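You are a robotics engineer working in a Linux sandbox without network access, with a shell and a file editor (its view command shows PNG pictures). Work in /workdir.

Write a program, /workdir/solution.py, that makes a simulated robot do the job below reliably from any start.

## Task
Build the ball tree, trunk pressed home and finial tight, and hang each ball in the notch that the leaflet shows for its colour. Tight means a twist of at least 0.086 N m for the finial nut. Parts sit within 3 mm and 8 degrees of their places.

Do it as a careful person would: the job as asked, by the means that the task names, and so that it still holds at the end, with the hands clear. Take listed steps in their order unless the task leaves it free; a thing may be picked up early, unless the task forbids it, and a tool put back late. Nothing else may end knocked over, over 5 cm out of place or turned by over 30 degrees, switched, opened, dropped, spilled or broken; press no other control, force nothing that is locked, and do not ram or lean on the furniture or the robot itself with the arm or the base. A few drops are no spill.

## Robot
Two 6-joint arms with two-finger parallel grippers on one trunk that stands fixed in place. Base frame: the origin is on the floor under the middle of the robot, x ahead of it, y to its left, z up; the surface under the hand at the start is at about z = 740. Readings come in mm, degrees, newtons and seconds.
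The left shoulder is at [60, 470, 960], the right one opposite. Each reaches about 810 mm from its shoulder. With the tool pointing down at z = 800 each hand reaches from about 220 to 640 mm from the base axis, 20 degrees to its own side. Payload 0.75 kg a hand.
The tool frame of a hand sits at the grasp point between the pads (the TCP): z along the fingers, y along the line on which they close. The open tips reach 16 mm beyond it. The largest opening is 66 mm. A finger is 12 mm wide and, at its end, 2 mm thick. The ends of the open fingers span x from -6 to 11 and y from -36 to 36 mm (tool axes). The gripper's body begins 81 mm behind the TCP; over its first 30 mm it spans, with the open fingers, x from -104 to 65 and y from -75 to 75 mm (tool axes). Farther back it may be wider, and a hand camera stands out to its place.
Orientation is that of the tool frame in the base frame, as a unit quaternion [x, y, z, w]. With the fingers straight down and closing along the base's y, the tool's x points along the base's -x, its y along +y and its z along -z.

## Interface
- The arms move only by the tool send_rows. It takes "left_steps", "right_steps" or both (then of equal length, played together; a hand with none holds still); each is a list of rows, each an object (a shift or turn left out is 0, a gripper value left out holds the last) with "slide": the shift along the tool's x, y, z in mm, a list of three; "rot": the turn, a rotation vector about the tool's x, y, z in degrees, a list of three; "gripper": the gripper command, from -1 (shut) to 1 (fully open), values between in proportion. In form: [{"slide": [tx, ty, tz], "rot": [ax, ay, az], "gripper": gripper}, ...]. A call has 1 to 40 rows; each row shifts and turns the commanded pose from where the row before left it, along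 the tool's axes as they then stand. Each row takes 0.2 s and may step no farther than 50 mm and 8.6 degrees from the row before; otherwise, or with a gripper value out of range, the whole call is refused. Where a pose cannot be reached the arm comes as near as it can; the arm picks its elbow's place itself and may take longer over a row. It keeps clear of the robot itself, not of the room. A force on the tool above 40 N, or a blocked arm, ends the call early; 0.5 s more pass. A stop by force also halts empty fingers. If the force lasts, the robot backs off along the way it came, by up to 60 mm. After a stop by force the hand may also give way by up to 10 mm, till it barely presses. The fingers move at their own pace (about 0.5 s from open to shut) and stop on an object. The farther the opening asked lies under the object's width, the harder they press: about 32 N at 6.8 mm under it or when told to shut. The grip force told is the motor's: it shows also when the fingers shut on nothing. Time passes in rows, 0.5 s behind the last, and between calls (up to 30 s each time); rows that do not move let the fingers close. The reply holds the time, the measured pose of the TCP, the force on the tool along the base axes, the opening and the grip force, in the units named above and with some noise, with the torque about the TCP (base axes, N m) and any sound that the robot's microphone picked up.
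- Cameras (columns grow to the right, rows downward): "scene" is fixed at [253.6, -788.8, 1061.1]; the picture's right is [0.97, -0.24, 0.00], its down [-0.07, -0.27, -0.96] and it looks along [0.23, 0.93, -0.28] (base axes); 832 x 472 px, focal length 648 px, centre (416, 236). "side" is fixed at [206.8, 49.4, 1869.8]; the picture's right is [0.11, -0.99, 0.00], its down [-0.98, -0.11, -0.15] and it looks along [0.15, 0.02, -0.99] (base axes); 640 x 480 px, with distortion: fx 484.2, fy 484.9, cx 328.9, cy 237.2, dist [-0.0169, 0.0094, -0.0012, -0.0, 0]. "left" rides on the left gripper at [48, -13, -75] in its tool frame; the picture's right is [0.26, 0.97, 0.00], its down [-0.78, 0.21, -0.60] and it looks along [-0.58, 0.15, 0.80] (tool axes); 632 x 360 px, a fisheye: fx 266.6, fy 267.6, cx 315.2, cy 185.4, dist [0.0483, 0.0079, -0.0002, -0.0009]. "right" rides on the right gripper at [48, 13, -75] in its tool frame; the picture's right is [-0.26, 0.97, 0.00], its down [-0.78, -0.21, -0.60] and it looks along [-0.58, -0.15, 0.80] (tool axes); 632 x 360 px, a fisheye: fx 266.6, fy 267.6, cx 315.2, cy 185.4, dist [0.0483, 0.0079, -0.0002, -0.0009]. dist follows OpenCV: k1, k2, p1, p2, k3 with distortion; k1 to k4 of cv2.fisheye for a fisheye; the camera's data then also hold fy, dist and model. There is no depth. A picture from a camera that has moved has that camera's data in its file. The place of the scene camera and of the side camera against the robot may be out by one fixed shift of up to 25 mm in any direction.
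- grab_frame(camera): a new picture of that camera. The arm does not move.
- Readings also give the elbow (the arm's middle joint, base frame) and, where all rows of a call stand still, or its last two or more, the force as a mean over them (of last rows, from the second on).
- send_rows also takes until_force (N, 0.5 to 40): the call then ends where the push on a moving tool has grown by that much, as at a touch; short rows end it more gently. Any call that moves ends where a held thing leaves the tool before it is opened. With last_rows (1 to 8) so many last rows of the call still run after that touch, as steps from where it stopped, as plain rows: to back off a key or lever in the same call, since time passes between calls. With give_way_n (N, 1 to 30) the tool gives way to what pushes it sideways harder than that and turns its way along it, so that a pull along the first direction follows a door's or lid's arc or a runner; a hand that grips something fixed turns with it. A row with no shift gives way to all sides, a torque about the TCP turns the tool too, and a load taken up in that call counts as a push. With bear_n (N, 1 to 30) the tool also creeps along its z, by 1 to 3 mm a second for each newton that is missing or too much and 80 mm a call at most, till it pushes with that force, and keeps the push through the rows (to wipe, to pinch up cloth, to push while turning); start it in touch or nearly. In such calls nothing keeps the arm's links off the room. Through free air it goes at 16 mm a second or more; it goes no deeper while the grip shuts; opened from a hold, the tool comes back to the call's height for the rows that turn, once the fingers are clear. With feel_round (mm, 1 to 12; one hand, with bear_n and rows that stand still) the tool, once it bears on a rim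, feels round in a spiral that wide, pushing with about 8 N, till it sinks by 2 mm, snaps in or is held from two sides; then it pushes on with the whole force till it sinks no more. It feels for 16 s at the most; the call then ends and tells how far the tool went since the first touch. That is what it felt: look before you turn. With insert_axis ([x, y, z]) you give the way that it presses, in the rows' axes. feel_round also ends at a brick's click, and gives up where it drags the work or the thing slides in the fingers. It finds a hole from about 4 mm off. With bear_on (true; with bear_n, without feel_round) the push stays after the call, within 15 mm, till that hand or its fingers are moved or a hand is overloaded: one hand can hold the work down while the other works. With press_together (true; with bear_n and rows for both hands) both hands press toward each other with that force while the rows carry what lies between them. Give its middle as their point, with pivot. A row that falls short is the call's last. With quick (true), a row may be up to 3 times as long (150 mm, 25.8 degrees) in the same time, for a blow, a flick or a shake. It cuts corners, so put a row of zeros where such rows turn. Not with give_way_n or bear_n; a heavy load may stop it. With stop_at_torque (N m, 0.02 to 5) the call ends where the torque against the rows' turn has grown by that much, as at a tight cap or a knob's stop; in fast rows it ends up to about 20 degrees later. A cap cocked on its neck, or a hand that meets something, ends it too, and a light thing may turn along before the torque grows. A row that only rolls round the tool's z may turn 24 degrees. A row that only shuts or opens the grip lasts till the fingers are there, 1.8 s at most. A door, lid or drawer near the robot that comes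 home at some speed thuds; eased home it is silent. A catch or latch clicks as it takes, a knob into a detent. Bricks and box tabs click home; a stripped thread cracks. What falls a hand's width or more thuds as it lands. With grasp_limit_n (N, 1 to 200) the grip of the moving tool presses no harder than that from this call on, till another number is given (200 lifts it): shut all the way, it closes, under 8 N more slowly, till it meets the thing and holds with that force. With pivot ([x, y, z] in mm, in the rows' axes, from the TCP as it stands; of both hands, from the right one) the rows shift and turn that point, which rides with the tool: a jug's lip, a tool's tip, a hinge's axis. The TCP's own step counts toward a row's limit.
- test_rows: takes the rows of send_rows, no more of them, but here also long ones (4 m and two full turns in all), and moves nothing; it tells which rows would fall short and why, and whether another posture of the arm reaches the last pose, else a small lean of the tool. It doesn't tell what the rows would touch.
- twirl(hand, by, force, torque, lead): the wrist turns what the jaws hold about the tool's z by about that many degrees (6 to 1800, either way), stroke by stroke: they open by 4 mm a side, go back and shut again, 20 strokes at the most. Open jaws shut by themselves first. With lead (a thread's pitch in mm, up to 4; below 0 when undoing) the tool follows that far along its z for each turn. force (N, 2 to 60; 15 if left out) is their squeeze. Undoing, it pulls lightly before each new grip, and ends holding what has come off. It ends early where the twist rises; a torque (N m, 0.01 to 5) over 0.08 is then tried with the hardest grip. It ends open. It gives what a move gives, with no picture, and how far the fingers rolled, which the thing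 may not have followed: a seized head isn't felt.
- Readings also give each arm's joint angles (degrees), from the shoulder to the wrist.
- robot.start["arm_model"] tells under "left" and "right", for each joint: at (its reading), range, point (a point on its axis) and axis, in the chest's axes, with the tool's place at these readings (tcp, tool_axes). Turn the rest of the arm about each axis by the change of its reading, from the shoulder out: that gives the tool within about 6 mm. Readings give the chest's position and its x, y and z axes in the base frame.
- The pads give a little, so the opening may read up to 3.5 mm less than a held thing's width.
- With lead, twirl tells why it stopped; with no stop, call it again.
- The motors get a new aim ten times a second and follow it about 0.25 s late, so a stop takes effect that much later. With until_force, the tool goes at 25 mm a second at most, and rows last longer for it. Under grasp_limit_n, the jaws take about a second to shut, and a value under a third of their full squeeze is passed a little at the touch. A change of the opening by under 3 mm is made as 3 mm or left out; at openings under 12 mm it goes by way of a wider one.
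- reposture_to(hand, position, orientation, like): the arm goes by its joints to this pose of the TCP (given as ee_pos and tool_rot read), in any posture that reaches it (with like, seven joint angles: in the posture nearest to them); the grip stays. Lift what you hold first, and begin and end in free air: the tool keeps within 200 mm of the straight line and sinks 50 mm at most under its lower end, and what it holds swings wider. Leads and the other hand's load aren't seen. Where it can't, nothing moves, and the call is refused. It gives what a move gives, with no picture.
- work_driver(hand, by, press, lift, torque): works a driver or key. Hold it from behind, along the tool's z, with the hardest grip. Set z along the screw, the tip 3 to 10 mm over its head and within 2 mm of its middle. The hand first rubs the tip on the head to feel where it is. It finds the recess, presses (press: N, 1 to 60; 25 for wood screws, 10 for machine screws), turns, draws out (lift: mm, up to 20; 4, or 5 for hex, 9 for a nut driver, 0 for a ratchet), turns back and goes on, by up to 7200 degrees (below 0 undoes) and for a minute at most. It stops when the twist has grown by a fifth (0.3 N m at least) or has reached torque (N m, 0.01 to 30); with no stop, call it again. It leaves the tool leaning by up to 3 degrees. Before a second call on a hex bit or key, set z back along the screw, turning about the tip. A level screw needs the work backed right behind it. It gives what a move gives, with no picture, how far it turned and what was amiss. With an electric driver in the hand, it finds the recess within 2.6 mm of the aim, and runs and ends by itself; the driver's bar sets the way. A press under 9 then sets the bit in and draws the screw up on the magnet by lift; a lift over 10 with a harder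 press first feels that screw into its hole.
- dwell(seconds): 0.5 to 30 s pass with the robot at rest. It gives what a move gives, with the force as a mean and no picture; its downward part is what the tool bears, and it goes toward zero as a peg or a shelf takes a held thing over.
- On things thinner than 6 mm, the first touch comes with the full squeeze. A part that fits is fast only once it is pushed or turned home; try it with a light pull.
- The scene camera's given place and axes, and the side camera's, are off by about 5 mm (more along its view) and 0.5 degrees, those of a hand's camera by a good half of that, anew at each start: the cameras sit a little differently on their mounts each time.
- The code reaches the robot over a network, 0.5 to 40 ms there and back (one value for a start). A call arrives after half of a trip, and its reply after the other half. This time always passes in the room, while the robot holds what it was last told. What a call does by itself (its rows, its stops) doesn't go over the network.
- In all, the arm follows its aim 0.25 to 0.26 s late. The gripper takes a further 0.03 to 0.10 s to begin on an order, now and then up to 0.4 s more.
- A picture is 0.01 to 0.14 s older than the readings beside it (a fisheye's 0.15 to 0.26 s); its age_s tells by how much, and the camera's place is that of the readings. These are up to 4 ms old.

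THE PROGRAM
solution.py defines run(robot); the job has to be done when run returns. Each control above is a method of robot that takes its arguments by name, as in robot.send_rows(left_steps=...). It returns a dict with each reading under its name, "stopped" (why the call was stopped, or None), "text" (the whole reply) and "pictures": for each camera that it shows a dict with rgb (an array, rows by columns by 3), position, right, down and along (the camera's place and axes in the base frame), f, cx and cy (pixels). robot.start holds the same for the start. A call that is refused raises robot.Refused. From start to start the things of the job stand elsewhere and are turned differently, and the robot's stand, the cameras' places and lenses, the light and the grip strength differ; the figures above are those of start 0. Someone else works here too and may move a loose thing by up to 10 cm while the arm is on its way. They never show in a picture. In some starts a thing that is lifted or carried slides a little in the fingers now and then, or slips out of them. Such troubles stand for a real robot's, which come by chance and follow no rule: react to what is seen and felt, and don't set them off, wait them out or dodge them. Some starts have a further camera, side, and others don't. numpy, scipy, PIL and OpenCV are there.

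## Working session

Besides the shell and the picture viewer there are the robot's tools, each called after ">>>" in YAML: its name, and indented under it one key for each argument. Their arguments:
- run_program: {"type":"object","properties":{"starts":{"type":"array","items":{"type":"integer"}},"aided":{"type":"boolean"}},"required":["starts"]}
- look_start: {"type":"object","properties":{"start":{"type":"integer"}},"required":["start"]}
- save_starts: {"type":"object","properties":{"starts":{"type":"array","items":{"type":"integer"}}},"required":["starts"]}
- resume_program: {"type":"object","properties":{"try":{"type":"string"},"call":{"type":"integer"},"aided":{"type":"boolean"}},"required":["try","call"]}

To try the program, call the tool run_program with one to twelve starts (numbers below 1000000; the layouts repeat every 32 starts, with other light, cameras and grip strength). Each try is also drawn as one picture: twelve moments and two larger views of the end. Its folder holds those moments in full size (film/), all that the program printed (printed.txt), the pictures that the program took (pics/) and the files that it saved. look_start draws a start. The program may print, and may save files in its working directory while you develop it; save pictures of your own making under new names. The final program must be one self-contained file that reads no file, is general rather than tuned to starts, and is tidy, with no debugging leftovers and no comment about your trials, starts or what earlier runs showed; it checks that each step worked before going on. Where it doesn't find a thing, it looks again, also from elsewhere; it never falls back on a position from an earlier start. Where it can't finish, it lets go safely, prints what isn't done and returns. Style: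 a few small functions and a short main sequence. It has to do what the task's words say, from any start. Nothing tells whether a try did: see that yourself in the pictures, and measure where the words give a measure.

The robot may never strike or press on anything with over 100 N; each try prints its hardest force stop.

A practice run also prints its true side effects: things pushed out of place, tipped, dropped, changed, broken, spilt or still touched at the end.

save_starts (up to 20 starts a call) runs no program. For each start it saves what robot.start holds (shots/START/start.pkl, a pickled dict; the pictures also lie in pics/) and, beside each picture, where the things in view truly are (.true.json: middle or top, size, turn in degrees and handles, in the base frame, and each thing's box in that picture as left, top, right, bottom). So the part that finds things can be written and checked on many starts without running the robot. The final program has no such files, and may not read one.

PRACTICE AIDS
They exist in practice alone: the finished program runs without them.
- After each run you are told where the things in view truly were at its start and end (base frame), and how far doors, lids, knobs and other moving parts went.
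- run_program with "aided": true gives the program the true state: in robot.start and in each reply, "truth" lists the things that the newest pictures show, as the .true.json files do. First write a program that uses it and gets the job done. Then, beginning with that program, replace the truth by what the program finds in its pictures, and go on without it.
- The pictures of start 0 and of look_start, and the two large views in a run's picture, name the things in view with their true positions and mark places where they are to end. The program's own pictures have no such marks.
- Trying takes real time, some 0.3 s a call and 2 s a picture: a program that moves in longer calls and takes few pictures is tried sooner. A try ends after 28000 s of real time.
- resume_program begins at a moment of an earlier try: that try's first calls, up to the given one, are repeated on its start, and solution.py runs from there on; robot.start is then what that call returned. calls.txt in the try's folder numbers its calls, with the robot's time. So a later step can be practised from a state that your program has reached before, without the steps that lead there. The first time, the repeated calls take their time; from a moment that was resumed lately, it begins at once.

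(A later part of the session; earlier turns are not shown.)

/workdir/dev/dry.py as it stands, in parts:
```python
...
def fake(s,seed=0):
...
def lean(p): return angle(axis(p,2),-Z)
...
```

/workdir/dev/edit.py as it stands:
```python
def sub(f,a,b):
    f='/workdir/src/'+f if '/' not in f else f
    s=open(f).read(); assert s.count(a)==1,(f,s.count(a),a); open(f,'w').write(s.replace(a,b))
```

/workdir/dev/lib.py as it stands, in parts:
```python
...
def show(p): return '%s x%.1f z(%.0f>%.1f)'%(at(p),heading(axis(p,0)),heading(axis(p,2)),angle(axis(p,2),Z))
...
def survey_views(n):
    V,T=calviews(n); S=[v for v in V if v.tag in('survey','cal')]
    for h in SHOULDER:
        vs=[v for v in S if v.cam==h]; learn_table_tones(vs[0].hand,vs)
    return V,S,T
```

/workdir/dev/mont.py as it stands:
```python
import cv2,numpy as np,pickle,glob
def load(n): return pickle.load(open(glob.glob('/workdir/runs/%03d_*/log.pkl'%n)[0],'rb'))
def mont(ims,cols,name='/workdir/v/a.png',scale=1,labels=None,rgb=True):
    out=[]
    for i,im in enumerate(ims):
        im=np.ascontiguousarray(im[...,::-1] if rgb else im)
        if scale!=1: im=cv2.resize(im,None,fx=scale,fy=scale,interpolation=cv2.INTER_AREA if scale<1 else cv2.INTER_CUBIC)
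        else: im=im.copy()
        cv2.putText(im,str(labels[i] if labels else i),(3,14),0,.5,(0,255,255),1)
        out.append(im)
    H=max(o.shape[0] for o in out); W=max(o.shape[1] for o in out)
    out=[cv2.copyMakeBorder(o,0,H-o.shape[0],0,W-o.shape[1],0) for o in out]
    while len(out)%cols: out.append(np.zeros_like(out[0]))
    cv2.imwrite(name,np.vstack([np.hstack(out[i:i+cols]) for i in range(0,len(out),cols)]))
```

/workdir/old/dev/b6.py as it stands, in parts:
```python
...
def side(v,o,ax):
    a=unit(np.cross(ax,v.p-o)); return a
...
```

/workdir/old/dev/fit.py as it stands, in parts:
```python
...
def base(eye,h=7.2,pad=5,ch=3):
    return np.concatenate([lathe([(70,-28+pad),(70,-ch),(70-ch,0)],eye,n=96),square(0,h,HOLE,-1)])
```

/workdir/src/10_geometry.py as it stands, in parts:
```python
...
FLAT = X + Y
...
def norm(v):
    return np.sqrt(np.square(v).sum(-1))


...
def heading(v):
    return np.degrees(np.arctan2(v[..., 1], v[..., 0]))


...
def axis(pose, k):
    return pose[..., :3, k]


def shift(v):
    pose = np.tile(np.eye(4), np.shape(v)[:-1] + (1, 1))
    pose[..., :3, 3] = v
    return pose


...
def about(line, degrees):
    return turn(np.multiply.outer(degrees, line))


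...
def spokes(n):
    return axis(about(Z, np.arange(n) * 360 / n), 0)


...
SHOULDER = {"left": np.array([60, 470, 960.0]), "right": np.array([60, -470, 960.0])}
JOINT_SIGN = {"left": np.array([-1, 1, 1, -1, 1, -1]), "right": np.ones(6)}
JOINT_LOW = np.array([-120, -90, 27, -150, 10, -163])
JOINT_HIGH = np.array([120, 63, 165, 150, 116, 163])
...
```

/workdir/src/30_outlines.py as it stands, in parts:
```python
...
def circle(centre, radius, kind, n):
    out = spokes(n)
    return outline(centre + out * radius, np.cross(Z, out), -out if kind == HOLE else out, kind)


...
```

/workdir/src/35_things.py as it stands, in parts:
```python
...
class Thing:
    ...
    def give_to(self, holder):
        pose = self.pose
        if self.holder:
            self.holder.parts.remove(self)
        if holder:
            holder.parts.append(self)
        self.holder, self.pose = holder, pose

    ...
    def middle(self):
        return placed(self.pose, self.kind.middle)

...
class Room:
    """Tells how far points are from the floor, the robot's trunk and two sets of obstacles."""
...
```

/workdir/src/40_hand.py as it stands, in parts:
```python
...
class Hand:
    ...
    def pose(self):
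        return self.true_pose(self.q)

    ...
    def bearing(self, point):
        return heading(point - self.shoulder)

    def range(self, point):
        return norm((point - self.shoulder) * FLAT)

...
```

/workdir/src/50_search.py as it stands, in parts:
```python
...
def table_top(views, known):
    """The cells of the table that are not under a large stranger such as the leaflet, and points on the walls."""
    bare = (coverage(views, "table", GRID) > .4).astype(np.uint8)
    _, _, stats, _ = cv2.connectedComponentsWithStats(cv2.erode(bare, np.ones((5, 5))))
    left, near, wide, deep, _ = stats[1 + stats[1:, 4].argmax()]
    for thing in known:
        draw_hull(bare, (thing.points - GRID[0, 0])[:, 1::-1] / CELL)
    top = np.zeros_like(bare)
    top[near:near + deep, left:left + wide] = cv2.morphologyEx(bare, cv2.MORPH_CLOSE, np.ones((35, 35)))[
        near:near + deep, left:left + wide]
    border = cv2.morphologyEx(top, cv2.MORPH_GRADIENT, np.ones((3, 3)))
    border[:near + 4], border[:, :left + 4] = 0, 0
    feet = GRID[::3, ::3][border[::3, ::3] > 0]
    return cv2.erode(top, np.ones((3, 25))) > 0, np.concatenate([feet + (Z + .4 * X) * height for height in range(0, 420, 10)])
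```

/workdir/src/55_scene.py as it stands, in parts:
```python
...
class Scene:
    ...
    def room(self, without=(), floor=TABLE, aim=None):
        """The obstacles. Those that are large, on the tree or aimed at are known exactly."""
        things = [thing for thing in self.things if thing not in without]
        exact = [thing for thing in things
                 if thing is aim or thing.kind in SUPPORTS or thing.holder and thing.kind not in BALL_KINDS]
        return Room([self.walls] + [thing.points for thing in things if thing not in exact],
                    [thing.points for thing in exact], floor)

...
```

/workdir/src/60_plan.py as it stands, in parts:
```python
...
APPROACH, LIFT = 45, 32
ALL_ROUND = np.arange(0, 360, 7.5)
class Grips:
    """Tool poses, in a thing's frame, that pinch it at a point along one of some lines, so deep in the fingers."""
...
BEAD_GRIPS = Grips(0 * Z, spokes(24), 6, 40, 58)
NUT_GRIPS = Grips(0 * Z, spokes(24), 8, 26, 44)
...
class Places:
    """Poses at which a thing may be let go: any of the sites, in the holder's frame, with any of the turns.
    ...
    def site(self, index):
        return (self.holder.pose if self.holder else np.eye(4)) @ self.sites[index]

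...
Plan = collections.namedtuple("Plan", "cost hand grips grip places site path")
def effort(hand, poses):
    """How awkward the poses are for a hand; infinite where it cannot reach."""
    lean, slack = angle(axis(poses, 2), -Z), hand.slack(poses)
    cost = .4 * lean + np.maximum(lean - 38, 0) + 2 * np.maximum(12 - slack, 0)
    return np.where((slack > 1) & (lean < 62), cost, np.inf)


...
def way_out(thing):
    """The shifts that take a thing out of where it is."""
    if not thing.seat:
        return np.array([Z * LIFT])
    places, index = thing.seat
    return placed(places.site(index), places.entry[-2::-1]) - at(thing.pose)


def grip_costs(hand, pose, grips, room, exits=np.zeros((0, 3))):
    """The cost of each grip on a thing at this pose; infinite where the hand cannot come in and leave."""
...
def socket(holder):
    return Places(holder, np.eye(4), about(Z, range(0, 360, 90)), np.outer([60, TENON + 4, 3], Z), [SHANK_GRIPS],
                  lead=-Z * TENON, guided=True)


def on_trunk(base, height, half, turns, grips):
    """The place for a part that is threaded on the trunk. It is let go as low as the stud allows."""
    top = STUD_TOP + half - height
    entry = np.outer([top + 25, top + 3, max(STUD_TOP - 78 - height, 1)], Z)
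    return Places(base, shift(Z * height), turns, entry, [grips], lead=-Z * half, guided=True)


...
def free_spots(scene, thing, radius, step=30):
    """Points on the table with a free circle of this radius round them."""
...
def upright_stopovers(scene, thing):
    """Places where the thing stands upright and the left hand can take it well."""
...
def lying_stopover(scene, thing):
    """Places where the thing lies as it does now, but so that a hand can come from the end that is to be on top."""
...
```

```bash
cd /workdir; cat src/60_plan.py; cat dev/lib.py dev/dry.py dev/edit.py
```

```text
# ---------------------------------------------------------------- planning a move

APPROACH, LIFT = 45, 32
ALL_ROUND = np.arange(0, 360, 7.5)


class Grips:
    """Tool poses, in a thing's frame, that pinch it at a point along one of some lines, so deep in the fingers."""

    def __init__(self, point, lines, depth, width, opening, force=200, cost=0, swings=ALL_ROUND, off_centre=2):
        across = frame(np.array(lines, float), -Z + 1e-3 * X) @ about(X, 90) @ about(Y, 90)
        self.poses = product(shift(point), across, about(Y, swings), shift([-off_centre, 0, -depth]))
        self.width, self.opening, self.force, self.cost = width, opening, force, cost


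def ring_lines(rolls):
    return np.concatenate([axis(about(X, rolls), 1) * side for side in (-1, 1)])


SHANK_GRIPS = Grips(Z * 130, spokes(4), 6, 10, 36)
HUB_GRIPS = Grips(Z * 2, [Y, -Y], 11.5, 26, 44)
BEAD_GRIPS = Grips(0 * Z, spokes(24), 6, 40, 58)
NUT_GRIPS = Grips(0 * Z, spokes(24), 8, 26, 44)
NUT_TOP_GRIPS = Grips(0 * Z, spokes(24), 8, 26, 44, swings=0, off_centre=0)
RING_GRIPS = Grips(0 * Z, ring_lines([-30, -15, 0, 15, 30]), 6, 29.5, 46, 16)
SPHERE_GRIPS = Grips(-Z * RING_UP, spokes(24), 7, 42, 58, 20, cost=10)
HANDLES = {TRUNK: [SHANK_GRIPS], ARM: [HUB_GRIPS], BEAD: [BEAD_GRIPS], NUT: [NUT_GRIPS],
           **{kind: [RING_GRIPS, SPHERE_GRIPS] for kind in BALL_KINDS}}


class Places:
    """Poses at which a thing may be let go: any of the sites, in the holder's frame, with any of the turns.

    The entry lists offsets from the site, in its frame, through which the lead point of the thing comes in.
    """

    def __init__(self, holder, sites, turns, entry, handles, costs=0, lead=0 * Z, guided=False):
        self.holder, self.sites, self.turns, self.entry = holder, product(sites), product(turns), np.array(entry, float)
        self.handles, self.lead, self.guided = handles, lead, guided
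        self.costs = np.broadcast_to(costs, (len(self.sites), len(self.turns)))

    def site(self, index):
        return (self.holder.pose if self.holder else np.eye(4)) @ self.sites[index]

    def way_in(self, index, tool):
        """The poses along the entry for a tool pose that is given in the site's frame."""
        return self.site(index)[..., None, :, :] @ shift(self.entry) @ tool[..., None, :, :]


Plan = collections.namedtuple("Plan", "cost hand grips grip places site path")


def effort(hand, poses):
    """How awkward the poses are for a hand; infinite where it cannot reach."""
    lean, slack = angle(axis(poses, 2), -Z), hand.slack(poses)
    cost = .4 * lean + np.maximum(lean - 38, 0) + 2 * np.maximum(12 - slack, 0)
    return np.where((slack > 1) & (lean < 62), cost, np.inf)


def free_along(hand, paths, opening, room):
    """The least gap along each path of poses; negative where a path is blocked or out of reach."""
    gaps = np.where(hand.slack(paths).min(1) > 0, 6.0, -1)
    for k in range(paths.shape[1]):
        alive = gaps > 0
        gaps[alive] = np.minimum(gaps[alive], hand.clearance(paths[alive, k], opening, room, 3, 6) - 1)
    return gaps


def way_out(thing):
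    """The shifts that take a thing out of where it is."""
    if not thing.seat:
        return np.array([Z * LIFT])
    places, index = thing.seat
    return placed(places.site(index), places.entry[-2::-1]) - at(thing.pose)


def grip_costs(hand, pose, grips, room, exits=np.zeros((0, 3))):
    """The cost of each grip on a thing at this pose; infinite where the hand cannot come in and leave."""
    tools = pose @ grips.poses
    costs = effort(hand, tools) + grips.cost
    alive = np.isfinite(costs)
    backs = tools[alive, None] @ shift(np.outer([0, 15, 30, APPROACH], -Z))
    gaps = free_along(hand, backs, grips.opening, room)
    costs[alive] += np.where((gaps > 0) & (hand.slack(shift(exits) @ tools[alive, None]) > 0).all(1), 6 - gaps, np.inf)
    return costs


def best_put(scene, thing, hand, grips, holds, hold_costs, places):
    """The cheapest plan that takes a thing to one of the places with one of the given holds, or None."""
    tools = places.turns @ holds[:, None]
    g, m = np.nonzero(tools[..., 2, 2] < -.45)
    n, k = np.nonzero(np.isfinite(places.costs[:, m]))
    g, m = g[k], m[k]
    ends = places.site(n) @ tools[g, m]
    costs = hold_costs[g] + places.costs[n, m] + effort(hand, ends) + .03 * abs(hand.joints(ends) - hand.q).sum(-1)
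    host = [part for part in places.holder.family if part.kind not in BALL_KINDS] if places.holder else []
    room, load_room = scene.room(thing.family), scene.room(thing.family + host, floor=0)
    order = np.argsort(costs)[:np.isfinite(costs).sum()]
    for i in np.array_split(order, len(order) // 150 + 1):
        paths = places.way_in(n[i], tools[g[i], m[i]])
        backs = paths[:, -1:] @ shift(np.outer([0, 20, APPROACH], -Z))
        gaps = free_along(hand, backs, grips.opening, room)
        alive = gaps > 0
        i, paths, gaps = i[alive], paths[alive], gaps[alive]
        steps = np.concatenate([paths[:, 1:], paths[:, 1:] / 2 + paths[:, :-1] / 2, paths[:, :1]], 1)
        gaps = np.minimum(gaps, free_along(hand, steps, grips.width, room))
        loads = placed(paths @ inverse(holds[g[i]])[:, None], thing.bulk)
        gaps = np.minimum(gaps, load_room.distance(loads, 12).min((1, 2), initial=6) - 1)
        if (gaps > 0).any():
            totals = np.where(gaps > 0, costs[i] + 6 - gaps, np.inf)
            j = totals.argmin()
            return Plan(totals[j], hand, grips, holds[g[i[j]]], places, n[i[j]], paths[j])


def plan_move(scene, thing, places):
    """The cheapest plan that takes a thing to the places, with its present grip if it is held; or None."""
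    plans = []
    for hand, grips in itertools.product(scene.hands, places.handles):
        if thing.holder is hand and hand.grips is grips:
            plans.append(best_put(scene, thing, hand, grips, inverse(thing.local)[None], np.zeros(1), places))
        elif thing.holder not in scene.hands:
            room = scene.room(aim=thing)
            costs = grip_costs(hand, thing.pose, grips, room, way_out(thing))
            keep = np.argsort(costs)[:min(np.isfinite(costs).sum(), 400_000 // np.isfinite(places.costs).sum() + 40)]
            plans.append(best_put(scene, thing, hand, grips, grips.poses[keep], costs[keep], places))
    return min(filter(None, plans), key=lambda plan: plan.cost, default=None)


# ---------------------------------------------------------------- the places

NOTCH_DEPTH, BAR_TIP = 1, 140


def socket(holder):
    return Places(holder, np.eye(4), about(Z, range(0, 360, 90)), np.outer([60, TENON + 4, 3], Z), [SHANK_GRIPS],
                  lead=-Z * TENON, guided=True)


def on_trunk(base, height, half, turns, grips):
    """The place for a part that is threaded on the trunk. It is let go as low as the stud allows."""
    top = STUD_TOP + half - height
    entry = np.outer([top + 25, top + 3, max(STUD_TOP - 78 - height, 1)], Z)
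    return Places(base, shift(Z * height), turns, entry, [grips], lead=-Z * half, guided=True)


def notches(arm, radius, sides):
    """The places of a ball that hangs at this radius from the trunk. It may be threaded on a little askew."""
    yaws, pitches, rolls = np.array(list(itertools.product((-12, 0, 12), range(-21, 22, 7), range(-30, 31, 15)))).T
    turns = product(about(Z, yaws) @ about(Y, pitches) @ about(X, rolls), about(Z, [0, 180]))
    sites = product(about(Z, sides), shift([radius, 0, NOTCH_DEPTH - RING_BORE]))
    entry = [[BAR_TIP + 22 - radius, 0, 11.5], [0, 0, 11.5], [0, 0, 2.5]]
    return Places(arm, sites, turns, entry, [RING_GRIPS], np.repeat(abs(yaws) + .7 * abs(pitches) + .7 * abs(rolls), 2))


def free_spots(scene, thing, radius, step=30):
    """Points on the table with a free circle of this radius round them."""
    inland = cv2.distanceTransform(np.pad(scene.top.astype(np.uint8), 1), cv2.DIST_L2, 3)[1:-1, 1:-1] * CELL
    every = slice(None, None, int(step / CELL))
    spots = GRID[every, every][inland[every, every] > radius + 20]
    others = np.concatenate([other.points for other in scene.things if other not in thing.family])
    return spots[cKDTree(others * FLAT).query(spots * FLAT)[0] > radius]


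def remoteness(hand, points):
    reach = hand.range(points)
    return .1 * abs(reach - 400) + .4 * np.maximum(reach - 540, 0)


def tilts(angles):
    turns = [about(Z, np.arange(0, 360, 15)) if not tilt else
             product(about(Z, np.arange(0, 360, 15)), turn(spokes(8) * tilt)) for tilt in angles]
    return np.concatenate(turns)


def on_table(scene, thing, spots, level, turns, costs):
    turns = turns @ shift(-thing.kind.middle)
    costs = costs + np.where(norm((spots - thing.middle) * FLAT) < 40, np.inf, 0)[:, None]
    return Places(None, shift(spots + Z * level), turns, np.outer([35, 6, .5], Z), HANDLES[thing.kind], costs,
                  thing.kind.middle)


def in_holes(scene, ball, holder, holes, bore, angles):
    """The places of a ball that stands in one of the holes of the board or the block."""
    sites, turns = shift(holes + Z * np.sqrt(BALL ** 2 - bore ** 2)), tilts(angles)
    where = placed(holder.pose, holes)
    taken = np.min([norm((where - other.middle) * FLAT) for other in scene.things if other is not holder], 0) < 35
    costs = np.where(taken, np.inf, remoteness(scene.hands[0], where))[:, None] + angle(axis(turns, 2), Z)
    return Places(holder, sites, turns @ shift(-ball.kind.middle), np.outer([40, 14, 1], Z), HANDLES[ball.kind], costs,
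                  ball.kind.middle)


def upright_stopovers(scene, thing):
    """Places where the thing stands upright and the left hand can take it well."""
    ball, left = thing.kind in BALL_KINDS, scene.hands[0]
    spots = free_spots(scene, thing, 45 if thing.kind is not ARM else 25)
    spots = spots[(left.range(spots) < 640) & (norm((spots - scene.base.middle) * FLAT) > (230 if ball else 0))]
    turns = tilts([0, 8, 16] if thing.kind is NUT else [0])
    costs = remoteness(left, spots)[:, None] + angle(axis(turns, 2), Z) + 25 * ball
    found = [on_table(scene, thing, spots, TAIL if ball else thing.kind.level, turns, costs)]
    if ball:
        found += [in_holes(scene, thing, scene.board, BOARD_HOLES, 10.8, [0, 7, 14]),
                  in_holes(scene, thing, scene.block, np.zeros((1, 3)), 7.2, [0, 5])]
    return found


def lying_stopover(scene, thing):
    """Places where the thing lies as it does now, but so that a hand can come from the end that is to be on top."""
    spots = free_spots(scene, thing, 62, 45)
    turns = about(Z, np.arange(0, 360, 15)) @ put_at(thing.pose, 0 * Z)
    tools = shift(spots + Z * 20)[:, None] @ downward(heading(-axis(turns, 2)), 50)
    costs = np.full(tools.shape[:2], 200.0)
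    for hand, extra in zip(scene.hands, (0, 15)):
        alive = hand.slack(tools) > 10
        clear = hand.clearance(tools[alive], OPEN, scene.room([thing], floor=0), limit=12) > 10
        costs[alive] = np.minimum(costs[alive], np.where(clear, extra + remoteness(hand, at(tools[alive])), 200))
    return on_table(scene, thing, spots, thing.middle[2] - TABLE, turns, costs)


def best_plan(scene, thing, choices):
    """The cheapest plan for the first group of places that allows one."""
    for group in choices:
        plans = [plan for plan in (plan_move(scene, thing, places) for places in group()) if plan]
        if plans:
            return min(plans, key=lambda plan: plan.cost)
import glob,pickle,time,sys,os,json
for _f in sorted(glob.glob('/workdir/src/*.py')): exec(compile(open(_f).read(),_f,'exec'))
from mont import mont
np.set_printoptions(suppress=True,precision=1,linewidth=200)
class Logged:
    def __init__(s,robot):
        s._r=robot; s.start=robot.start; s.Refused=robot.Refused; s._f=open('log.pk','wb'); s.n=0; s._w('start',{},robot.start); s.truth=robot.start.get('truth'); s.out=open('out.txt','w'); s.t=0
    def _w(s,name,k,r):
        r=dict(r); r['pictures']={c:dict(p,rgb=cv2.imencode('.png',p['rgb'])[1]) for c,p in r['pictures'].items()}
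        pickle.dump((name,k,r),s._f); s._f.flush()
    def note(s,**k): pickle.dump(('note',k,{}),s._f)
    def say(s,*a): print('[%d]'%s.n,*a,file=s.out,flush=True)
    def __getattr__(s,name):
        def call(**k):
            r=getattr(s._r,name)(**k); s.n+=1; s._w(name,k,r); s.truth=r.get('truth') or s.truth; s.t=r.get('time',s.t)
            if r.get('stopped'): s.say('STOP',r['stopped'])
            return r
        return call
def rundir(n): return glob.glob('/workdir/runs/%03d_*'%n)[0] if isinstance(n,int) else '/workdir/runs/%03d_start%d'%n
def loadlog(n):
    out=[]
    with open(rundir(n)+'/log.pk','rb') as f:
        while True:
            try: n,k,r=pickle.load(f)
            except EOFError: return out
            for p in r.get('pictures',{}).values(): p['rgb']=cv2.imdecode(p['rgb'],1)
            out.append((n,k,r))
class Stub: pass
def views(n,cal=True):
    L=loadlog(n); rb=Stub(); rb.start=L[0][2]; H={h:Hand(rb,h) for h in SHOULDER}; out=[]; tag=''; last=L[0][2]; i=0
    for name,k,r in L[1:]:
        if name=='note':
            if 'cal' in k and cal: H[k['h']].errors=k['cal']
            tag=k.get('tag',tag); continue
        i+=1
        if name=='grab_frame':
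            c=k['camera']; pic=r['pictures'][c]; v=View(pic,H[c])
            v.pic=pic; v.tag=tag; v.truth=r.get('truth'); v.last=last; v.n=i; v.cam=c; out.append(v)
        elif 'time' in r: last=r
    for v in out: v.place()
    return out
def overlay(v,items,scale=2,crop=None):
    im=cv2.resize(v.rgb.clip(0,255).astype(np.uint8),None,fx=scale,fy=scale,interpolation=cv2.INTER_CUBIC); U=[]
    for shape,pose in items:
        uv=v.project(placed(pose,shape(placed(inverse(pose),v.eye))[:,:3])); U.append(uv)
        for u in uv: cv2.circle(im,tuple(np.round(((u+.5)*scale-.5)*8).astype(int).clip(-99999,99999).tolist()),5,(255,0,255),-1,cv2.LINE_AA,3)
    if crop:
        U=np.concatenate(U); lo=np.clip(U.min(0)-crop,0,[600,330]); hi=np.maximum(U.max(0)+crop,lo+20); a=(lo*scale).astype(int); b=(hi*scale).astype(int); im=im[a[1]:b[1],a[0]:b[0]]
    return im
def rect(v,o,a,b,ra,rb,s=8,grid=5):
    A=np.arange(ra[0]*s,ra[1]*s)/s; B=np.arange(rb[1]*s,rb[0]*s,-1)/s
    P=np.array(o,float)+A[None,:,None]*np.array(a)+B[:,None,None]*np.array(b)
    im=cv2.remap(v.pic['rgb'],v.project(P).astype(np.float32),None,cv2.INTER_CUBIC)
    for x in range(int(np.ceil(ra[0]/grid))*grid,ra[1],grid):
        for y in range(int(np.ceil(rb[0]/grid))*grid,rb[1],grid): cv2.circle(im,(int((x-ra[0])*s),int((rb[1]-y)*s)),2 if x%(4*grid)==0 and y%(4*grid)==0 else 1,(255,0,255) if x and y else (0,255,0),-1)
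    return im
def brief(T,*names):
    return '; '.join('%s %s y%d t%d'%(t['name'],np.int_(t['centre']),t['yaw'],t['tilt']) for t in T or [] if any(n in t['name'] for n in names))
def show(p): return '%s x%.1f z(%.0f>%.1f)'%(at(p),heading(axis(p,0)),heading(axis(p,2)),angle(axis(p,2),Z))
TRUTH0=json.load(open('/workdir/truth0.json'))
def true_things(T):
    """things at their true poses (lying balls: the sphere only roughly)"""
    out=[]
    for t in T:
        n=t['name']; c=np.array(t['centre']); R=about(Z,t['yaw'])
        if n=='tree base': out.append(Thing(BASE,shift(c+Z*14)@R))
        if n=='ball board': out.append(Thing(BOARD,shift(c+Z*10)@R@about(Z,90)))
        if n=='tree trunk':
            out.append(Thing(TRUNK,shift(c-Z*90)@R))
            if c[2]<857: out.append(Thing(BLOCK,shift(c-Z*90)@R))
        if n=='notched arm': out.append(Thing(ARM,shift(c)@R))
        if n=='green bead': out.append(Thing(BEAD,shift(c)@R))
        if n=='finial nut': out.append(Thing(NUT,shift(c)@R@about(Y,t['tilt'])@shift(-Z*3.5)))
        if n.endswith(' ball'):
            R=R@(about(X,t['tilt']) if 80<t['tilt']<104 else about(Y,t['tilt'])); out.append(Thing(BALLS[n.split()[0]],shift(c)@R@shift(Z*27)))
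    return out
class Replay:
    """answers the first n calls from a log, then hands over to the robot"""
    def __init__(s,log,n,robot=None):
        s.L=[l for l in loadlog(log) if l[0]!='note']; s.start=s.L[0][2]; s.n=n; s.i=0; s.robot=robot; s.Refused=robot.Refused if robot else KeyError; s.warned=False
    def __getattr__(s,name):
        def call(**k):
            if s.i>=s.n:
                if s.robot is None: raise SystemExit('log ends')
                return getattr(s.robot,name)(**k)
            s.i+=1; n,k0,r=s.L[s.i]
            if n!=name: raise SystemExit('call %d differs: %s, was %s'%(s.i,name,n))
            if repr(k)!=repr(k0) and not s.warned: s.warned=True; print('call %d has other arguments'%s.i)
            return r
        return call
LOGS=[(23,0),(23,13)]+[(24,s) for s in (1,2,5,9,14,15,17,23,25,28)]
def calviews(n):
    V=views(n); C=pickle.load(open('/workdir/dev/cal.pk','rb'))
    for v in V: v.hand.errors=C[n[1],v.cam].copy(); v.place()
    return V,true_things(TRUTH0[str(n[1])])
def survey_views(n):
    V,T=calviews(n); S=[v for v in V if v.tag in('survey','cal')]
    for h in SHOULDER:
        vs=[v for v in S if v.cam==h]; learn_table_tones(vs[0].hand,vs)
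    return V,S,T
import sys; sys.path.insert(0,'/workdir/dev')
from lib import *
START=pickle.load(open('/workdir/shots/0/start.pkl','rb'))
def fake(s,seed=0):
    rng=np.random.default_rng(s+100*seed); rb=Stub(); rb.start=START; sc=Scene.__new__(Scene); sc.hands=[Hand(rb,h) for h in SHOULDER]; sc.things=T=true_things(TRUTH0[str(s)]); sc.lost=set()
    sc.base,sc.board,sc.block,sc.trunk=[[t for t in T if t.kind is k][0] for k in (BASE,BOARD,BLOCK,TRUNK)]; sc.trunk.give_to(sc.block)
    b=sc.board.middle; x0=min(b[0]-165,min(t.middle[0] for t in T)-18); lx=max(b[0]+200,max(t.middle[0] for t in T if t.middle[1]<b[1]+170)+50)
    top=(GRID[...,0]>x0)&(GRID[...,0]<x0+700)&(GRID[...,1]>b[1]-380)&(GRID[...,1]<b[1]+860)&~((GRID[...,0]>lx)&(GRID[...,1]<b[1]+170))
    top=top.astype(np.uint8); border=cv2.morphologyEx(top,cv2.MORPH_GRADIENT,np.ones((3,3)))*(GRID[...,0]>x0+10)*(GRID[...,1]>b[1]-370)
    feet=GRID[::3,::3][border[::3,::3]>0]; sc.walls=np.concatenate([feet+(Z+.4*X)*h for h in range(0,420,10)]); sc.top=top>0
    for t in T:
        if t.kind in BALL_KINDS and t.tilt>45:
            c=t.middle*FLAT+Z*761; R0=put_at(t.pose,0*Z); O=Room([u.points for u in T if u is not t],floor=0); best=-99
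            for i in range(40):
                p=t.kind.posed(c,about(Z,rng.uniform(0,360))@R0); g=O.distance(placed(p,RING_POINTS)).min()
                if g>best: best=g; t.pose=p
                if g>-3: break
    return sc
def lean(p): return angle(axis(p,2),-Z)
def apply(sc,t,p):
    pick=t.pose@p.grip; t.give_to(None); pl=p.places; t.pose=shift(-placed(put_at(pl.site(p.site),0*Z),pl.entry[-1]))@p.path[-1]@inverse(p.grip)
    return '%s%d>%d'%(p.hand.side[0],lean(pick),lean(p.path[-1]))
def sub(f,a,b):
    f='/workdir/src/'+f if '/' not in f else f
    s=open(f).read(); assert s.count(a)==1,(f,s.count(a),a); open(f,'w').write(s.replace(a,b))
```

```bash
cd /workdir; cat solution.py; cat dev/percep.py dev/mont.py; ls runs | tail -30; ls runs/024_start1 runs/024_start1/film | head -40
```

```text
import sys; sys.path.insert(0,'/workdir/dev')
from lib import *
SURVEY={'left':[(b,r,1045,l) for b,r,l in ((35,290,-15),(35,480,-5),(0,480,-5),(0,290,-15),(-35,290,-15),(-35,480,-5),(-65,480,-5))],
        'right':[(b,r,1045,l) for b,r,l in ((0,290,-15),(5,480,-5),(35,480,-5),(40,330,-15),(65,480,-5))]}
def run(robot):
    robot=Logged(robot); say=robot.say; T=true_things(TRUTH0[str(int(os.getcwd().split('start')[-1])%32)] if 'start' in os.getcwd() else robot.start['truth'])
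    if 'start' not in os.getcwd():
        key=lambda t:(t['name'],tuple(t['centre'])); have={key(t) for t in robot.start['truth']}
        T=true_things(max(TRUTH0.values(),key=lambda L:len(have&{key(t) for t in L})))
    H={h:Hand(robot,h) for h in SHOULDER}; high=Room([brick([200,-700,955],[800,900,960],15)])
    def park(x,room): x.travel(x.over(20 if x.side=='left' else -10,260,1090),room)
    for x in H.values(): x.line(shift(Z*25)@x.pose); park(x,high)
    for h,kind in (('left',BASE),('right',BOARD)):
        x=H[h]; robot.note(tag='survey')
        for a in SURVEY[h]: x.travel(x.over(*a),high); x.look()
        c=at([t for t in T if t.kind is kind][0].pose); az=x.bearing(c); robot.note(tag='cal')
        for da,lean,roll in ((0,0,0),(0,25,0),(40,15,0),(60,0,30),(0,20,70),(0,20,-70),(-60,0,-30),(-40,15,0),(0,-12,0)):
            P=x.facing(c,downward(az+da,lean,roll),np.arange(280,480,15.)); P=P[(x.slack(P)>2)&(x.clearance(P,OPEN,high)>22)]
            if len(P): x.travel(P[0],high); x.look()
            else: say('skip',h,da,lean,roll)
        park(x,high)
    room=Room([t.points for t in T]+[brick([770,-480,740],[775,150,1000],15)]); Room.DOUBT=20; room=Room([t.points for t in T]+[brick([790,-480,740],[795,150,1000],15)])
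    for h,x in H.items():
        mine=[t for t in T if t.kind not in (BASE,BOARD,BLOCK) and (h=='left')==(H['left'].range(at(t.pose))<max(620,H['right'].range(at(t.pose))))]
        for t in sorted(mine,key=lambda t:x.bearing(at(t.pose))):
            ball='ball' in t.kind.name; c=placed(t.pose,-Z*27) if ball else placed(t.pose,Z*110) if t.kind is TRUNK else at(t.pose); V=[]; robot.note(tag=t.kind.name,c=c)
            try:
                for i in range(2 if ball or t.kind is NUT else 1): x.travel(x.viewpoint(c,room,V),room); V.append(x.look())
            except Trouble as e: say(t.kind.name,c,e)
        park(x,room)
    say('time',robot.t)
import sys; sys.path.insert(0,'/workdir/dev')
from lib import *
ims=[]
for n in LOGS[int(sys.argv[1])::2]:
    V,S,T=survey_views(n); t0=time.time(); H=[S[0].hand,S[-1].hand]
    for h in H: h.errors=np.zeros(15)
    for v in V: v.place()
    sc=Scene(H,S); K=sc.things
    for v in V: v.place()
    d=np.array([t.middle-min([u for u in T if u.kind is t.kind],key=lambda u:norm(u.middle-t.middle)).middle for t in K if 'ball' not in t.kind.name])
    print(n[1],'miss %.2f'%sc.miss,d.mean(0),abs(d-d.mean(0)).max(0),'%.0fs'%(time.time()-t0))
    C=[v for v in V if v.tag not in('survey','cal')]; out=''; i=0
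    while i<len(C):
        m=2 if 'ball' in C[i].tag or C[i].tag=='finial' else 1; vs=C[i:i+m]; i+=m; v=vs[0]
        t=min([t for t in K if t.kind.name==v.tag],key=lambda t:norm(v.project(t.middle)-[315,120]))
        if t.kind is TRUNK: f=Fit(vs,trunk_outline,t.pose,[4,4,1,1,1,1])
        else: f=locate(t.kind,vs,t.middle,heading(axis(t.pose,0)) if t.kind is ARM else 0)
        tr=min([t2 for t2 in TRUTH0[str(n[1])] if v.tag in t2['name']],key=lambda a:norm(np.array(a['centre'])-t.middle))
        dy=(heading(axis(f.pose,2 if t.kind is NUT else 0))-tr['yaw']+45)%90-45; dt=angle(axis(f.pose,2),Z)-tr['tilt']
        bad=abs(dt)>3 or abs(dy)>4 and tr['tilt']<5 or f.score<t.kind.mark+.05
        out+=' %s%d'%(v.tag[:2],f.score*100)+('(t%d%+d y%d)'%(tr['tilt'],dt,dy) if bad else '')
        if bad and t.kind is not ARM and t.kind is not TRUNK: ims+=[overlay(v,[(t.kind.shape,f.pose)],2,8) for v in vs]
    print('  ',out)
pickle.dump(ims,open('/tmp/ims%s.pk'%sys.argv[1],'wb'))
import cv2,numpy as np,pickle,glob
def load(n): return pickle.load(open(glob.glob('/workdir/runs/%03d_*/log.pkl'%n)[0],'rb'))
def mont(ims,cols,name='/workdir/v/a.png',scale=1,labels=None,rgb=True):
    out=[]
    for i,im in enumerate(ims):
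        im=np.ascontiguousarray(im[...,::-1] if rgb else im)
        if scale!=1: im=cv2.resize(im,None,fx=scale,fy=scale,interpolation=cv2.INTER_AREA if scale<1 else cv2.INTER_CUBIC)
        else: im=im.copy()
        cv2.putText(im,str(labels[i] if labels else i),(3,14),0,.5,(0,255,255),1)
        out.append(im)
    H=max(o.shape[0] for o in out); W=max(o.shape[1] for o in out)
    out=[cv2.copyMakeBorder(o,0,H-o.shape[0],0,W-o.shape[1],0) for o in out]
    while len(out)%cols: out.append(np.zeros_like(out[0]))
    cv2.imwrite(name,np.vstack([np.hstack(out[i:i+cols]) for i in range(0,len(out),cols)]))
007_start1
007_start2
007_start4
008_start2
009_start1
010_start1
011_start1
012_start1
013_start4
014_start4
015_start4
016_start4
017_start4
018_start4
019_start4
020_start4
021_start4
022_start4
023_start0
023_start13
024_start1
024_start14
024_start15
024_start17
024_start2
024_start23
024_start25
024_start28
024_start5
024_start9
runs/024_start1:
calls.txt
film
film.png
log.pk
out.txt
pics
printed.txt
solution.py

runs/024_start1/film:
00_0s.png
01_19s.png
02_38s.png
03_56s.png
04_78s.png
05_99s.png
06_124s.png
07_146s.png
08_176s.png
09_213s.png
10_263s.png
11_308s.png
```

View /workdir/start0/pics/000_scene.png

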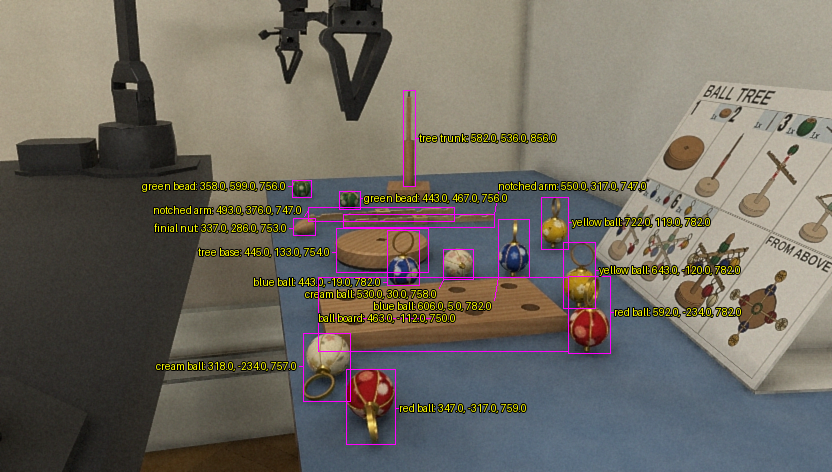

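```bash
cd /workdir; cat > /tmp/e.py <<'EOF'
import sys; sys.path.insert(0,'/workdir/dev')
from edit import sub
sub('10_geometry.py','JOINT_SIGN = {"left": np.array([-1, 1, 1, -1, 1, -1]), "right": np.ones(6)}\n','')
sub('/workdir/dev/lib.py','def survey_views(n):','def logged_survey(n):')
sub('/workdir/dev/percep.py','survey_views(n)','logged_survey(n)')
sub('60_plan.py','Plan = collections.namedtuple("Plan", "cost hand grips grip places site path")','Plan = collections.namedtuple("Plan", "cost hand grips grip places site turn")')
sub('60_plan.py','return Plan(totals[j], hand, grips, holds[g[i[j]]], places, n[i[j]], paths[j])','return Plan(totals[j], hand, grips, holds[g[i[j]]], places, n[i[j]], places.turns[m[i[j]]])')
sub('60_plan.py','''HUB_GRIPS =''','''PRESS_GRIPS = Grips(Z * 135, spokes(4), 6, 10, 36, swings=range(-16, 17, 8))
TREE_GRIPS = Grips(Z * UPPER_BEAD, spokes(24), 6, 40, 58, swings=range(-24, 25, 8))
HUB_GRIPS =''')
sub('60_plan.py','APPROACH, LIFT = 45, 32\n','APPROACH, LIFT = 45, 32\nLOWER_ARM, LOWER_BEAD, UPPER_ARM, UPPER_BEAD, NUT_LOOSE, NUT_TIGHT = 103, 126, 149, 172, 207, 201.5\n')
sub('60_plan.py','''def notches(arm''','''def on_stud(base):
    return Places(base, shift(Z * NUT_LOOSE), about(Z, ALL_ROUND), np.outer([35, 9, .5], Z), [NUT_GRIPS], lead=-Z * 14,
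                  guided=True)


def notches(arm''')
sub('60_plan.py','''def best_plan(scene''','''def station_costs(scene, spots, yaws):
    """How hard it is for the left hand to work all round the tree at these spots, with its lower arm at these yaws."""
    left = scene.hands[0]
    costs = (.5 * np.maximum(abs(left.range(spots) - 390) - 30, 0) + np.maximum(400 - spots[:, 0], 0)
             + np.maximum(260 - cKDTree(scene.walls * FLAT).query(spots * FLAT)[0], 0))
    for thing in scene.things:
        if thing.kind not in SUPPORTS and not thing.holder:
            near = cKDTree(thing.points * FLAT).query(spots * FLAT)[0]
            costs += .5 * np.maximum(215 - near, 0) if thing.kind in BALL_KINDS else .2 * np.maximum(170 - near, 0)
    return costs[:, None] + 1.5 * abs((yaws - left.bearing(spots)[:, None] - 60 + 90) % 180 - 90)


def stations(scene, grips):
    spots, yaws = free_spots(scene, scene.base, 84, 15), np.arange(0, 360, 5)
    spots = spots[abs(scene.hands[0].range(spots) - 400) < 115]
    costs = station_costs(scene, spots, yaws) + .03 * norm(spots - scene.base.middle)[:, None]
    return Places(None, shift(spots + Z * BASE_HIGH), about(Z, yaws), np.outer([25, 6, 0], Z), [grips],
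                  np.where(costs < costs.min() + 60, costs, np.inf))


def best_plan(scene''')
EOF
python3 /tmp/e.py
cat > dev/dry2.py <<'EOF'
import sys; sys.path.insert(0,'/workdir/dev')
from dry import *
def do(sc,t,goal,log):
    for k in range(4):
        G=goal()
        p=best_plan(sc,t,[lambda:G,lambda:upright_stopovers(sc,t) if t.kind not in (TRUNK,BASE) else [],lambda:[lying_stopover(sc,t)] if t.tilt>45 else []])
        if not p: log.append('NOPLAN'); return None
        pick=t.pose@p.grip; t.give_to(None); t.pose=p.places.site(p.site)@p.turn
        kind='' if p.places in G else 'H' if p.places.holder else 'T' if t.tilt<45 else 'L'
        log.append('%s%d>%d%s'%(p.hand.side[0],lean(pick),lean(t.pose@p.grip),kind))
        if p.places in G: t.give_to(p.places.holder); return p
    log.append('CYCLE')
def job(s,seed=0):
    sc=fake(s,seed); out=[]; L=sc.hands[0]; t0=time.time()
    def step(name,t,goal):
        log=[]; p=do(sc,t,goal,log); out.append(name+':'+','.join(log)); return p
    def cost(): return station_costs(sc,sc.base.middle[None],np.array([heading(axis(sc.base.pose,0))]))[0,0]
    of=lambda k:sorted([t for t in sc.things if t.kind is k],key=lambda t:norm(t.middle-sc.base.middle))
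    step('tr',sc.trunk,lambda:[socket(sc.base)])
    step('mv',sc.base,lambda:[stations(sc,PRESS_GRIPS)]); out.append('c%d'%cost())
    A,B=of(ARM),of(BEAD)
    step('a',A[0],lambda:[on_trunk(sc.base,LOWER_ARM,7,about(Z,[0,180]),HUB_GRIPS)])
    step('b',B[0],lambda:[on_trunk(sc.base,LOWER_BEAD,16,about(Z,range(0,360,90)),BEAD_GRIPS)])
    step('a',A[1],lambda:[on_trunk(sc.base,UPPER_ARM,7,about(Z,[90,270]),HUB_GRIPS)])
    step('b',B[1],lambda:[on_trunk(sc.base,UPPER_BEAD,16,about(Z,range(0,360,90)),BEAD_GRIPS)])
    step('n',of(NUT)[0],lambda:[on_stud(sc.base)])
    c=cost(); best=stations(sc,TREE_GRIPS).costs.min(); out.append('c%d/%d'%(c,best))
    if c>best+15: step('mv',sc.base,lambda:[stations(sc,TREE_GRIPS)])
    out.append('@%d,%d'%tuple(sc.base.middle[:2]))
    for col,arm,r in (('red',A[0],70),('blue',A[1],70),('cream',A[0],122),('yellow',A[1],122)):
        sides=[0,180]
        for t in of(BALLS[col]):
            p=step(col[0].upper()+('_' if t.tilt>45 else ''),t,lambda:[notches(arm,r,sides)])
            if p: sides.pop(p.site)
    print(s,' '.join(out),'%.0fs'%(time.time()-t0),flush=True)
if __name__=='__main__':
    for s in eval(sys.argv[1]): job(s,int(sys.argv[2]) if len(sys.argv)>2 else 0)
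EOF
export OMP_NUM_THREADS=1; (timeout 500 python3 dev/dry2.py 'range(0,8,2)' > /tmp/d0.txt 2>&1 &  timeout 500 python3 dev/dry2.py 'range(1,8,2)' > /tmp/d1.txt 2>&1; wait); cat /tmp/d0.txt /tmp/d1.txt
```

```text
0 tr:l0>0 mv:l0>0 c30 a:l0>0 b:l15>15 a:l0>0 b:l15>15 n:l0>0L,l37>60 c8/1 @465,625 R:r15>15T,l14>14 R_:r38>46H,l20>15 B:l46>33 B:l21>21 C_:l23>23L,l48>47H,l25>30 C_:r3>3L,r51>46H,l13>0 Y:NOPLAN Y:r37>37T,l7>7 9s
2 tr:l0>0 mv:l0>0 c39 a:l0>0 b:l14>14 a:l0>0 b:l7>7 n:NOPLAN c39/16 mv:l0>0 @405,475 R:l15>15 R:r0>0H,l14>14 B_:l2>2L,l49>46H,l1>15 B:l15>1 C:r0>0H,l0>0 C:r7>7H,l0>0 Y:l0>0 Y:l33>33 15s
4 tr:l0>0 mv:l0>0 c31 a:l0>0 b:l14>14 a:l14>14 b:l0>0 n:l30>51T,l0>15 c3/1 @405,340 R:l15>15 R:l15>15 B:l14>14 B:r14>14H,l0>0 C_:NOPLAN C:l33>27 Y:l16>16 Y:l45>38 4s
6 tr:l0>0 mv:l0>0 c83 a:l0>0 b:l29>29 a:l0>0 b:l0>0 n:l30>51T,l4>15 c64/9 mv:l0>0 @480,415 R:l15>15 R:r37>37H,l0>14 B:l0>0 B:l30>16 C:l0>0 C:r0>0H,l0>0 Y:l0>0 Y:r0>0H,l0>0 13s
/workdir/src/60_plan.py:129: RuntimeWarning: divide by zero encountered in scalar floor_divide
  keep = np.argsort(costs)[:min(np.isfinite(costs).sum(), 400_000 // np.isfinite(places.costs).sum() + 40)]
1 tr:l0>0 mv:l0>0 c110 a:NOPLAN b:l30>30 a:l0>0 b:l0>0 n:l37>60 c109/23 mv:l0>0 @465,400 R:r29>29T,l0>0H,l0>0T,l0>0H,CYCLE R:r0>0H,l0>0T,l0>0T,l0>0T,CYCLE B:l46>33 B:l0>0 C:l0>0H,l0>0T,l0>0H,l0>0T,CYCLE C:l26>26H,l0>0T,l0>0H,l0>0T,CYCLE Y_:r39>38H,l7>0 Y_:r49>46H,l1>1 92s
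3 tr:l14>14 mv:l8>8 c25 a:l0>0 b:l14>14 a:l0>0 b:l0>0 n:l37>60 c11/12 @495,490 R:l15>15 R:l15>15 B:r7>7T,l0>0 B:r7>7T,l15>15 C:l0>0 C:r15>15T,l0>0 Y:l37>37 Y:r7>7T,l7>7 15s
5 tr:l0>0 mv:l0>0 c78 a:l0>0 b:l15>15 a:l0>0 b:l0>0 n:l37>60 c51/11 mv:l0>0 @480,475 R:l14>14 R:l14>14 B:l0>0 B_:NOPLAN C:r0>0H,l0>0 C:l59>40 Y:l0>0 Y_:r38>46H,l14>0 6s
7 tr:l0>0 mv:l0>0 c59 a:l0>0 b:l15>15 a:l7>7 b:l0>0 n:l0>0L,l0>0L,l52>45 c31/21 @540,430 R:l15>15 R:r22>22T,l15>16 B:l0>0 B:l33>33 C:l0>0 C:r16>16T,l0>6 Y:l0>0 Y:r0>0T,l21>21 11s
```

```bash
cd /workdir; cat >> dev/dry.py <<'EOF'
def why(sc,t):
    print('   WHY',t.kind.name,t.middle,show(t.pose),'ranges',[int(h.range(t.middle)) for h in sc.hands],'near',[(u.kind.name[:5],int(cKDTree(u.points).query(t.points)[0].min())) for u in sorted([u for u in sc.things if u is not t],key=lambda u:cKDTree(u.points).query(t.points)[0].min())[:4]],'wall',int(cKDTree(sc.walls).query(t.middle)[0]))
    for h in sc.hands:
        for g in HANDLES[t.kind]:
            e=effort(h,t.pose@g.poses); c=grip_costs(h,t.pose,g,sc.room(aim=t),way_out(t)); c0=grip_costs(h,t.pose,g,Room([],[t.points]),way_out(t))
            if np.isfinite(e).any(): print('      ',h.side,g.width,'reach',np.isfinite(e).sum(),'alone',np.isfinite(c0).sum(),'free',np.isfinite(c).sum())
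def plot(sc,name='/workdir/v/a.png'):
    im=np.full((750,1300,3),255,np.uint8); P=lambda p:np.c_[800-p[:,1],900-p[:,0]].astype(int)
    for u in P(sc.walls[sc.walls[:,2]<745]): cv2.circle(im,tuple(u.tolist()),1,(0,0,0),-1)
    col={'wood':(60,120,180),'green':(0,160,0),'red':(0,0,220),'blue':(200,50,0),'cream':(160,160,160),'yellow':(0,200,220)}
    for t in sc.things:
        for u in P(t.points): cv2.circle(im,tuple(u.tolist()),1,col[t.kind.colour],-1)
    if name: cv2.imwrite(name,im)
    return im
EOF
sed -i "s/if not p: log.append('NOPLAN'); return None/if not p: log.append('NOPLAN'); why(sc,t); PL.append(plot(sc,None)); return None/; s/^def do(/PL=[]\ndef do(/" dev/dry2.py
echo "    if PL: mont(PL[:6],2,scale=.6,rgb=False)" >> dev/dry2.py
export OMP_NUM_THREADS=1; timeout 500 python3 dev/dry2.py '[0,2,4,5]'
```

```text
Traceback (most recent call last):
  File "/workdir/dev/dry2.py", line 38, in <module>
    for s in eval(sys.argv[1]): job(s,int(sys.argv[2]) if len(sys.argv)>2 else 0)
                                ~~~^^^^^^^^^^^^^^^^^^^^^^^^^^^^^^^^^^^^^^^^^^^^^^
  File "/workdir/dev/dry2.py", line 34, in job
    p=step(col[0].upper()+('_' if t.tilt>45 else ''),t,lambda:[notches(arm,r,sides)])
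  File "/workdir/dev/dry2.py", line 17, in step
    log=[]; p=do(sc,t,goal,log); out.append(name+':'+','.join(log)); return p
              ~~^^^^^^^^^^^^^^^
  File "/workdir/dev/dry2.py", line 8, in do
    if not p: log.append('NOPLAN'); why(sc,t); PL.append(plot(sc,None)); return None
                                    ~~~^^^^^^
  File "/workdir/dev/dry.py", line 24, in why
    print('   WHY',t.kind.name,t.middle,show(t.pose),'ranges',[int(h.range(t.middle)) for h in sc.hands],'near',[(u.kind.name[:5],int(cKDTree(u.points).query(t.points)[0].min())) for u in sorted([u for u in sc.things if u is not t],key=lambda u:cKDTree(u.points).query(t.points)[0].min())[:4]],'wall',int(cKDTree(sc.walls).query(t.middle)[0]))
                                                                                                                                                                                                                                                                                                             ~~~^^^^^^^^^^^^^^^^^^^^^^^^^^^^^^^^^^^^^^
OverflowError: cannot convert float infinity to integer
```

```bash
cd /workdir; sed -i 's/cv2.MORPH_GRADIENT, np.ones((3, 3))/cv2.MORPH_GRADIENT, np.ones((4, 4))/' src/50_search.py; sed -i 's/cv2.MORPH_GRADIENT,np.ones((3,3))/cv2.MORPH_GRADIENT,np.ones((4,4))/' dev/dry.py
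export OMP_NUM_THREADS=1; timeout 500 python3 dev/dry2.py '[0,1,2,4,5]' 2>&1 | cut -c1-330
```

```text
   WHY finial [340.4 286.8 753.5] [340.4 286.8 753.5] x13.0 z(-167>98.0) ranges [334, 807] near [('base', 16), ('trunk', 75), ('arm', 123), ('bead', 137)] wall 421
       left 26 reach 207 alone 18 free 0
   WHY yellow ball [722. 119. 769.] [722. 119. 809.] x-9.0 z(0>0.0) ranges [749, 886] near [('board', 188), ('yello', 209), ('arm', 275), ('blue ', 312)] wall 56
0 tr:l0>0 mv:l0>0 c57 a:l0>0 b:l14>14 a:l0>0 b:l0>0 n:NOPLAN c40/7 mv:l0>0 @465,430 R:r15>15T,l14>14 R_:r38>46H,l20>15 B:l46>33 B:l21>16 C_:l23>23L,l56>45T,l0>0 C_:r3>3L,r51>46H,l13>0 Y:NOPLAN Y:r37>37T,l0>0 10s
/workdir/src/60_plan.py:129: RuntimeWarning: divide by zero encountered in scalar floor_divide
  keep = np.argsort(costs)[:min(np.isfinite(costs).sum(), 400_000 // np.isfinite(places.costs).sum() + 40)]
   WHY arm [400. 492. 747.] [400. 492. 747.] x179.0 z(0>0.0) ranges [340, 1020] near [('block', 18), ('base', 33), ('trunk', 93), ('bead', 96)] wall 313
       left 26 reach 10 alone 8 free 0
1 tr:l0>0 mv:l0>0 c110 a:NOPLAN b:l30>30 a:l0>0 b:l0>0 n:l37>60 c109/23 mv:l0>0 @465,400 R:r29>29T,l0>0H,l0>0T,l0>0H,CYCLE R:r0>0H,l0>0T,l0>0T,l0>0T,CYCLE B:l46>33 B:l0>0 C:l0>0H,l0>0T,l0>0H,l0>0T,CYCLE C:l26>26H,l0>0T,l0>0H,l0>0T,CYCLE Y_:r39>38H,l7>0 Y_:r49>46H,l1>1 87s
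   WHY finial [226.3 251.5 753.5] [226.3 251.5 753.5] x85.0 z(-95>98.0) ranges [274, 740] near [('red b', 67), ('base', 106), ('arm', 112), ('trunk', 164)] wall 406
       left 26 reach 206 alone 0 free 0
2 tr:l0>0 mv:l0>0 c72 a:l0>0 b:l15>15 a:l0>0 b:l0>0 n:NOPLAN c56/13 mv:l0>0 @405,475 R:l15>15 R:r0>0H,l14>14 B_:l2>2L,l49>46H,l1>15 B:l15>1 C:r0>0H,l0>0 C:r7>7H,l0>0 Y:l0>0 Y:l33>33 15s
   WHY cream ball [612.1 -35.8 761. ] [649.  -50.3 755.4] x68.5 z(-21>98.0) ranges [748, 702] near [('board', 31), ('yello', 126), ('yello', 180), ('cream', 231)] wall 52
       right 42 reach 10 alone 0 free 0
4 tr:l0>0 mv:l0>0 c31 a:l0>0 b:l14>14 a:l14>14 b:l0>0 n:l30>51T,l0>15 c3/1 @405,340 R:l15>15 R:l15>15 B:l14>14 B:r14>14H,l0>0 C_:NOPLAN C:l33>27 Y:l16>16 Y:l45>38 3s
   WHY blue ball [617.1 -59.  761. ] [620.9 -96.4 747.3] x95.8 z(-84>110.0) ranges [768, 692] near [('board', 50), ('cream', 82), ('cream', 155), ('yello', 242)] wall 54
       right 42 reach 9 alone 0 free 0
5 tr:l0>0 mv:l0>0 c78 a:l0>0 b:l15>15 a:l0>0 b:l0>0 n:l37>60 c51/11 mv:l0>0 @480,475 R:l14>14 R:l14>14 B:l0>0 B_:NOPLAN C:r0>0H,l0>0 C:l59>40 Y:l0>0 Y_:r38>46H,l14>0 5s
```

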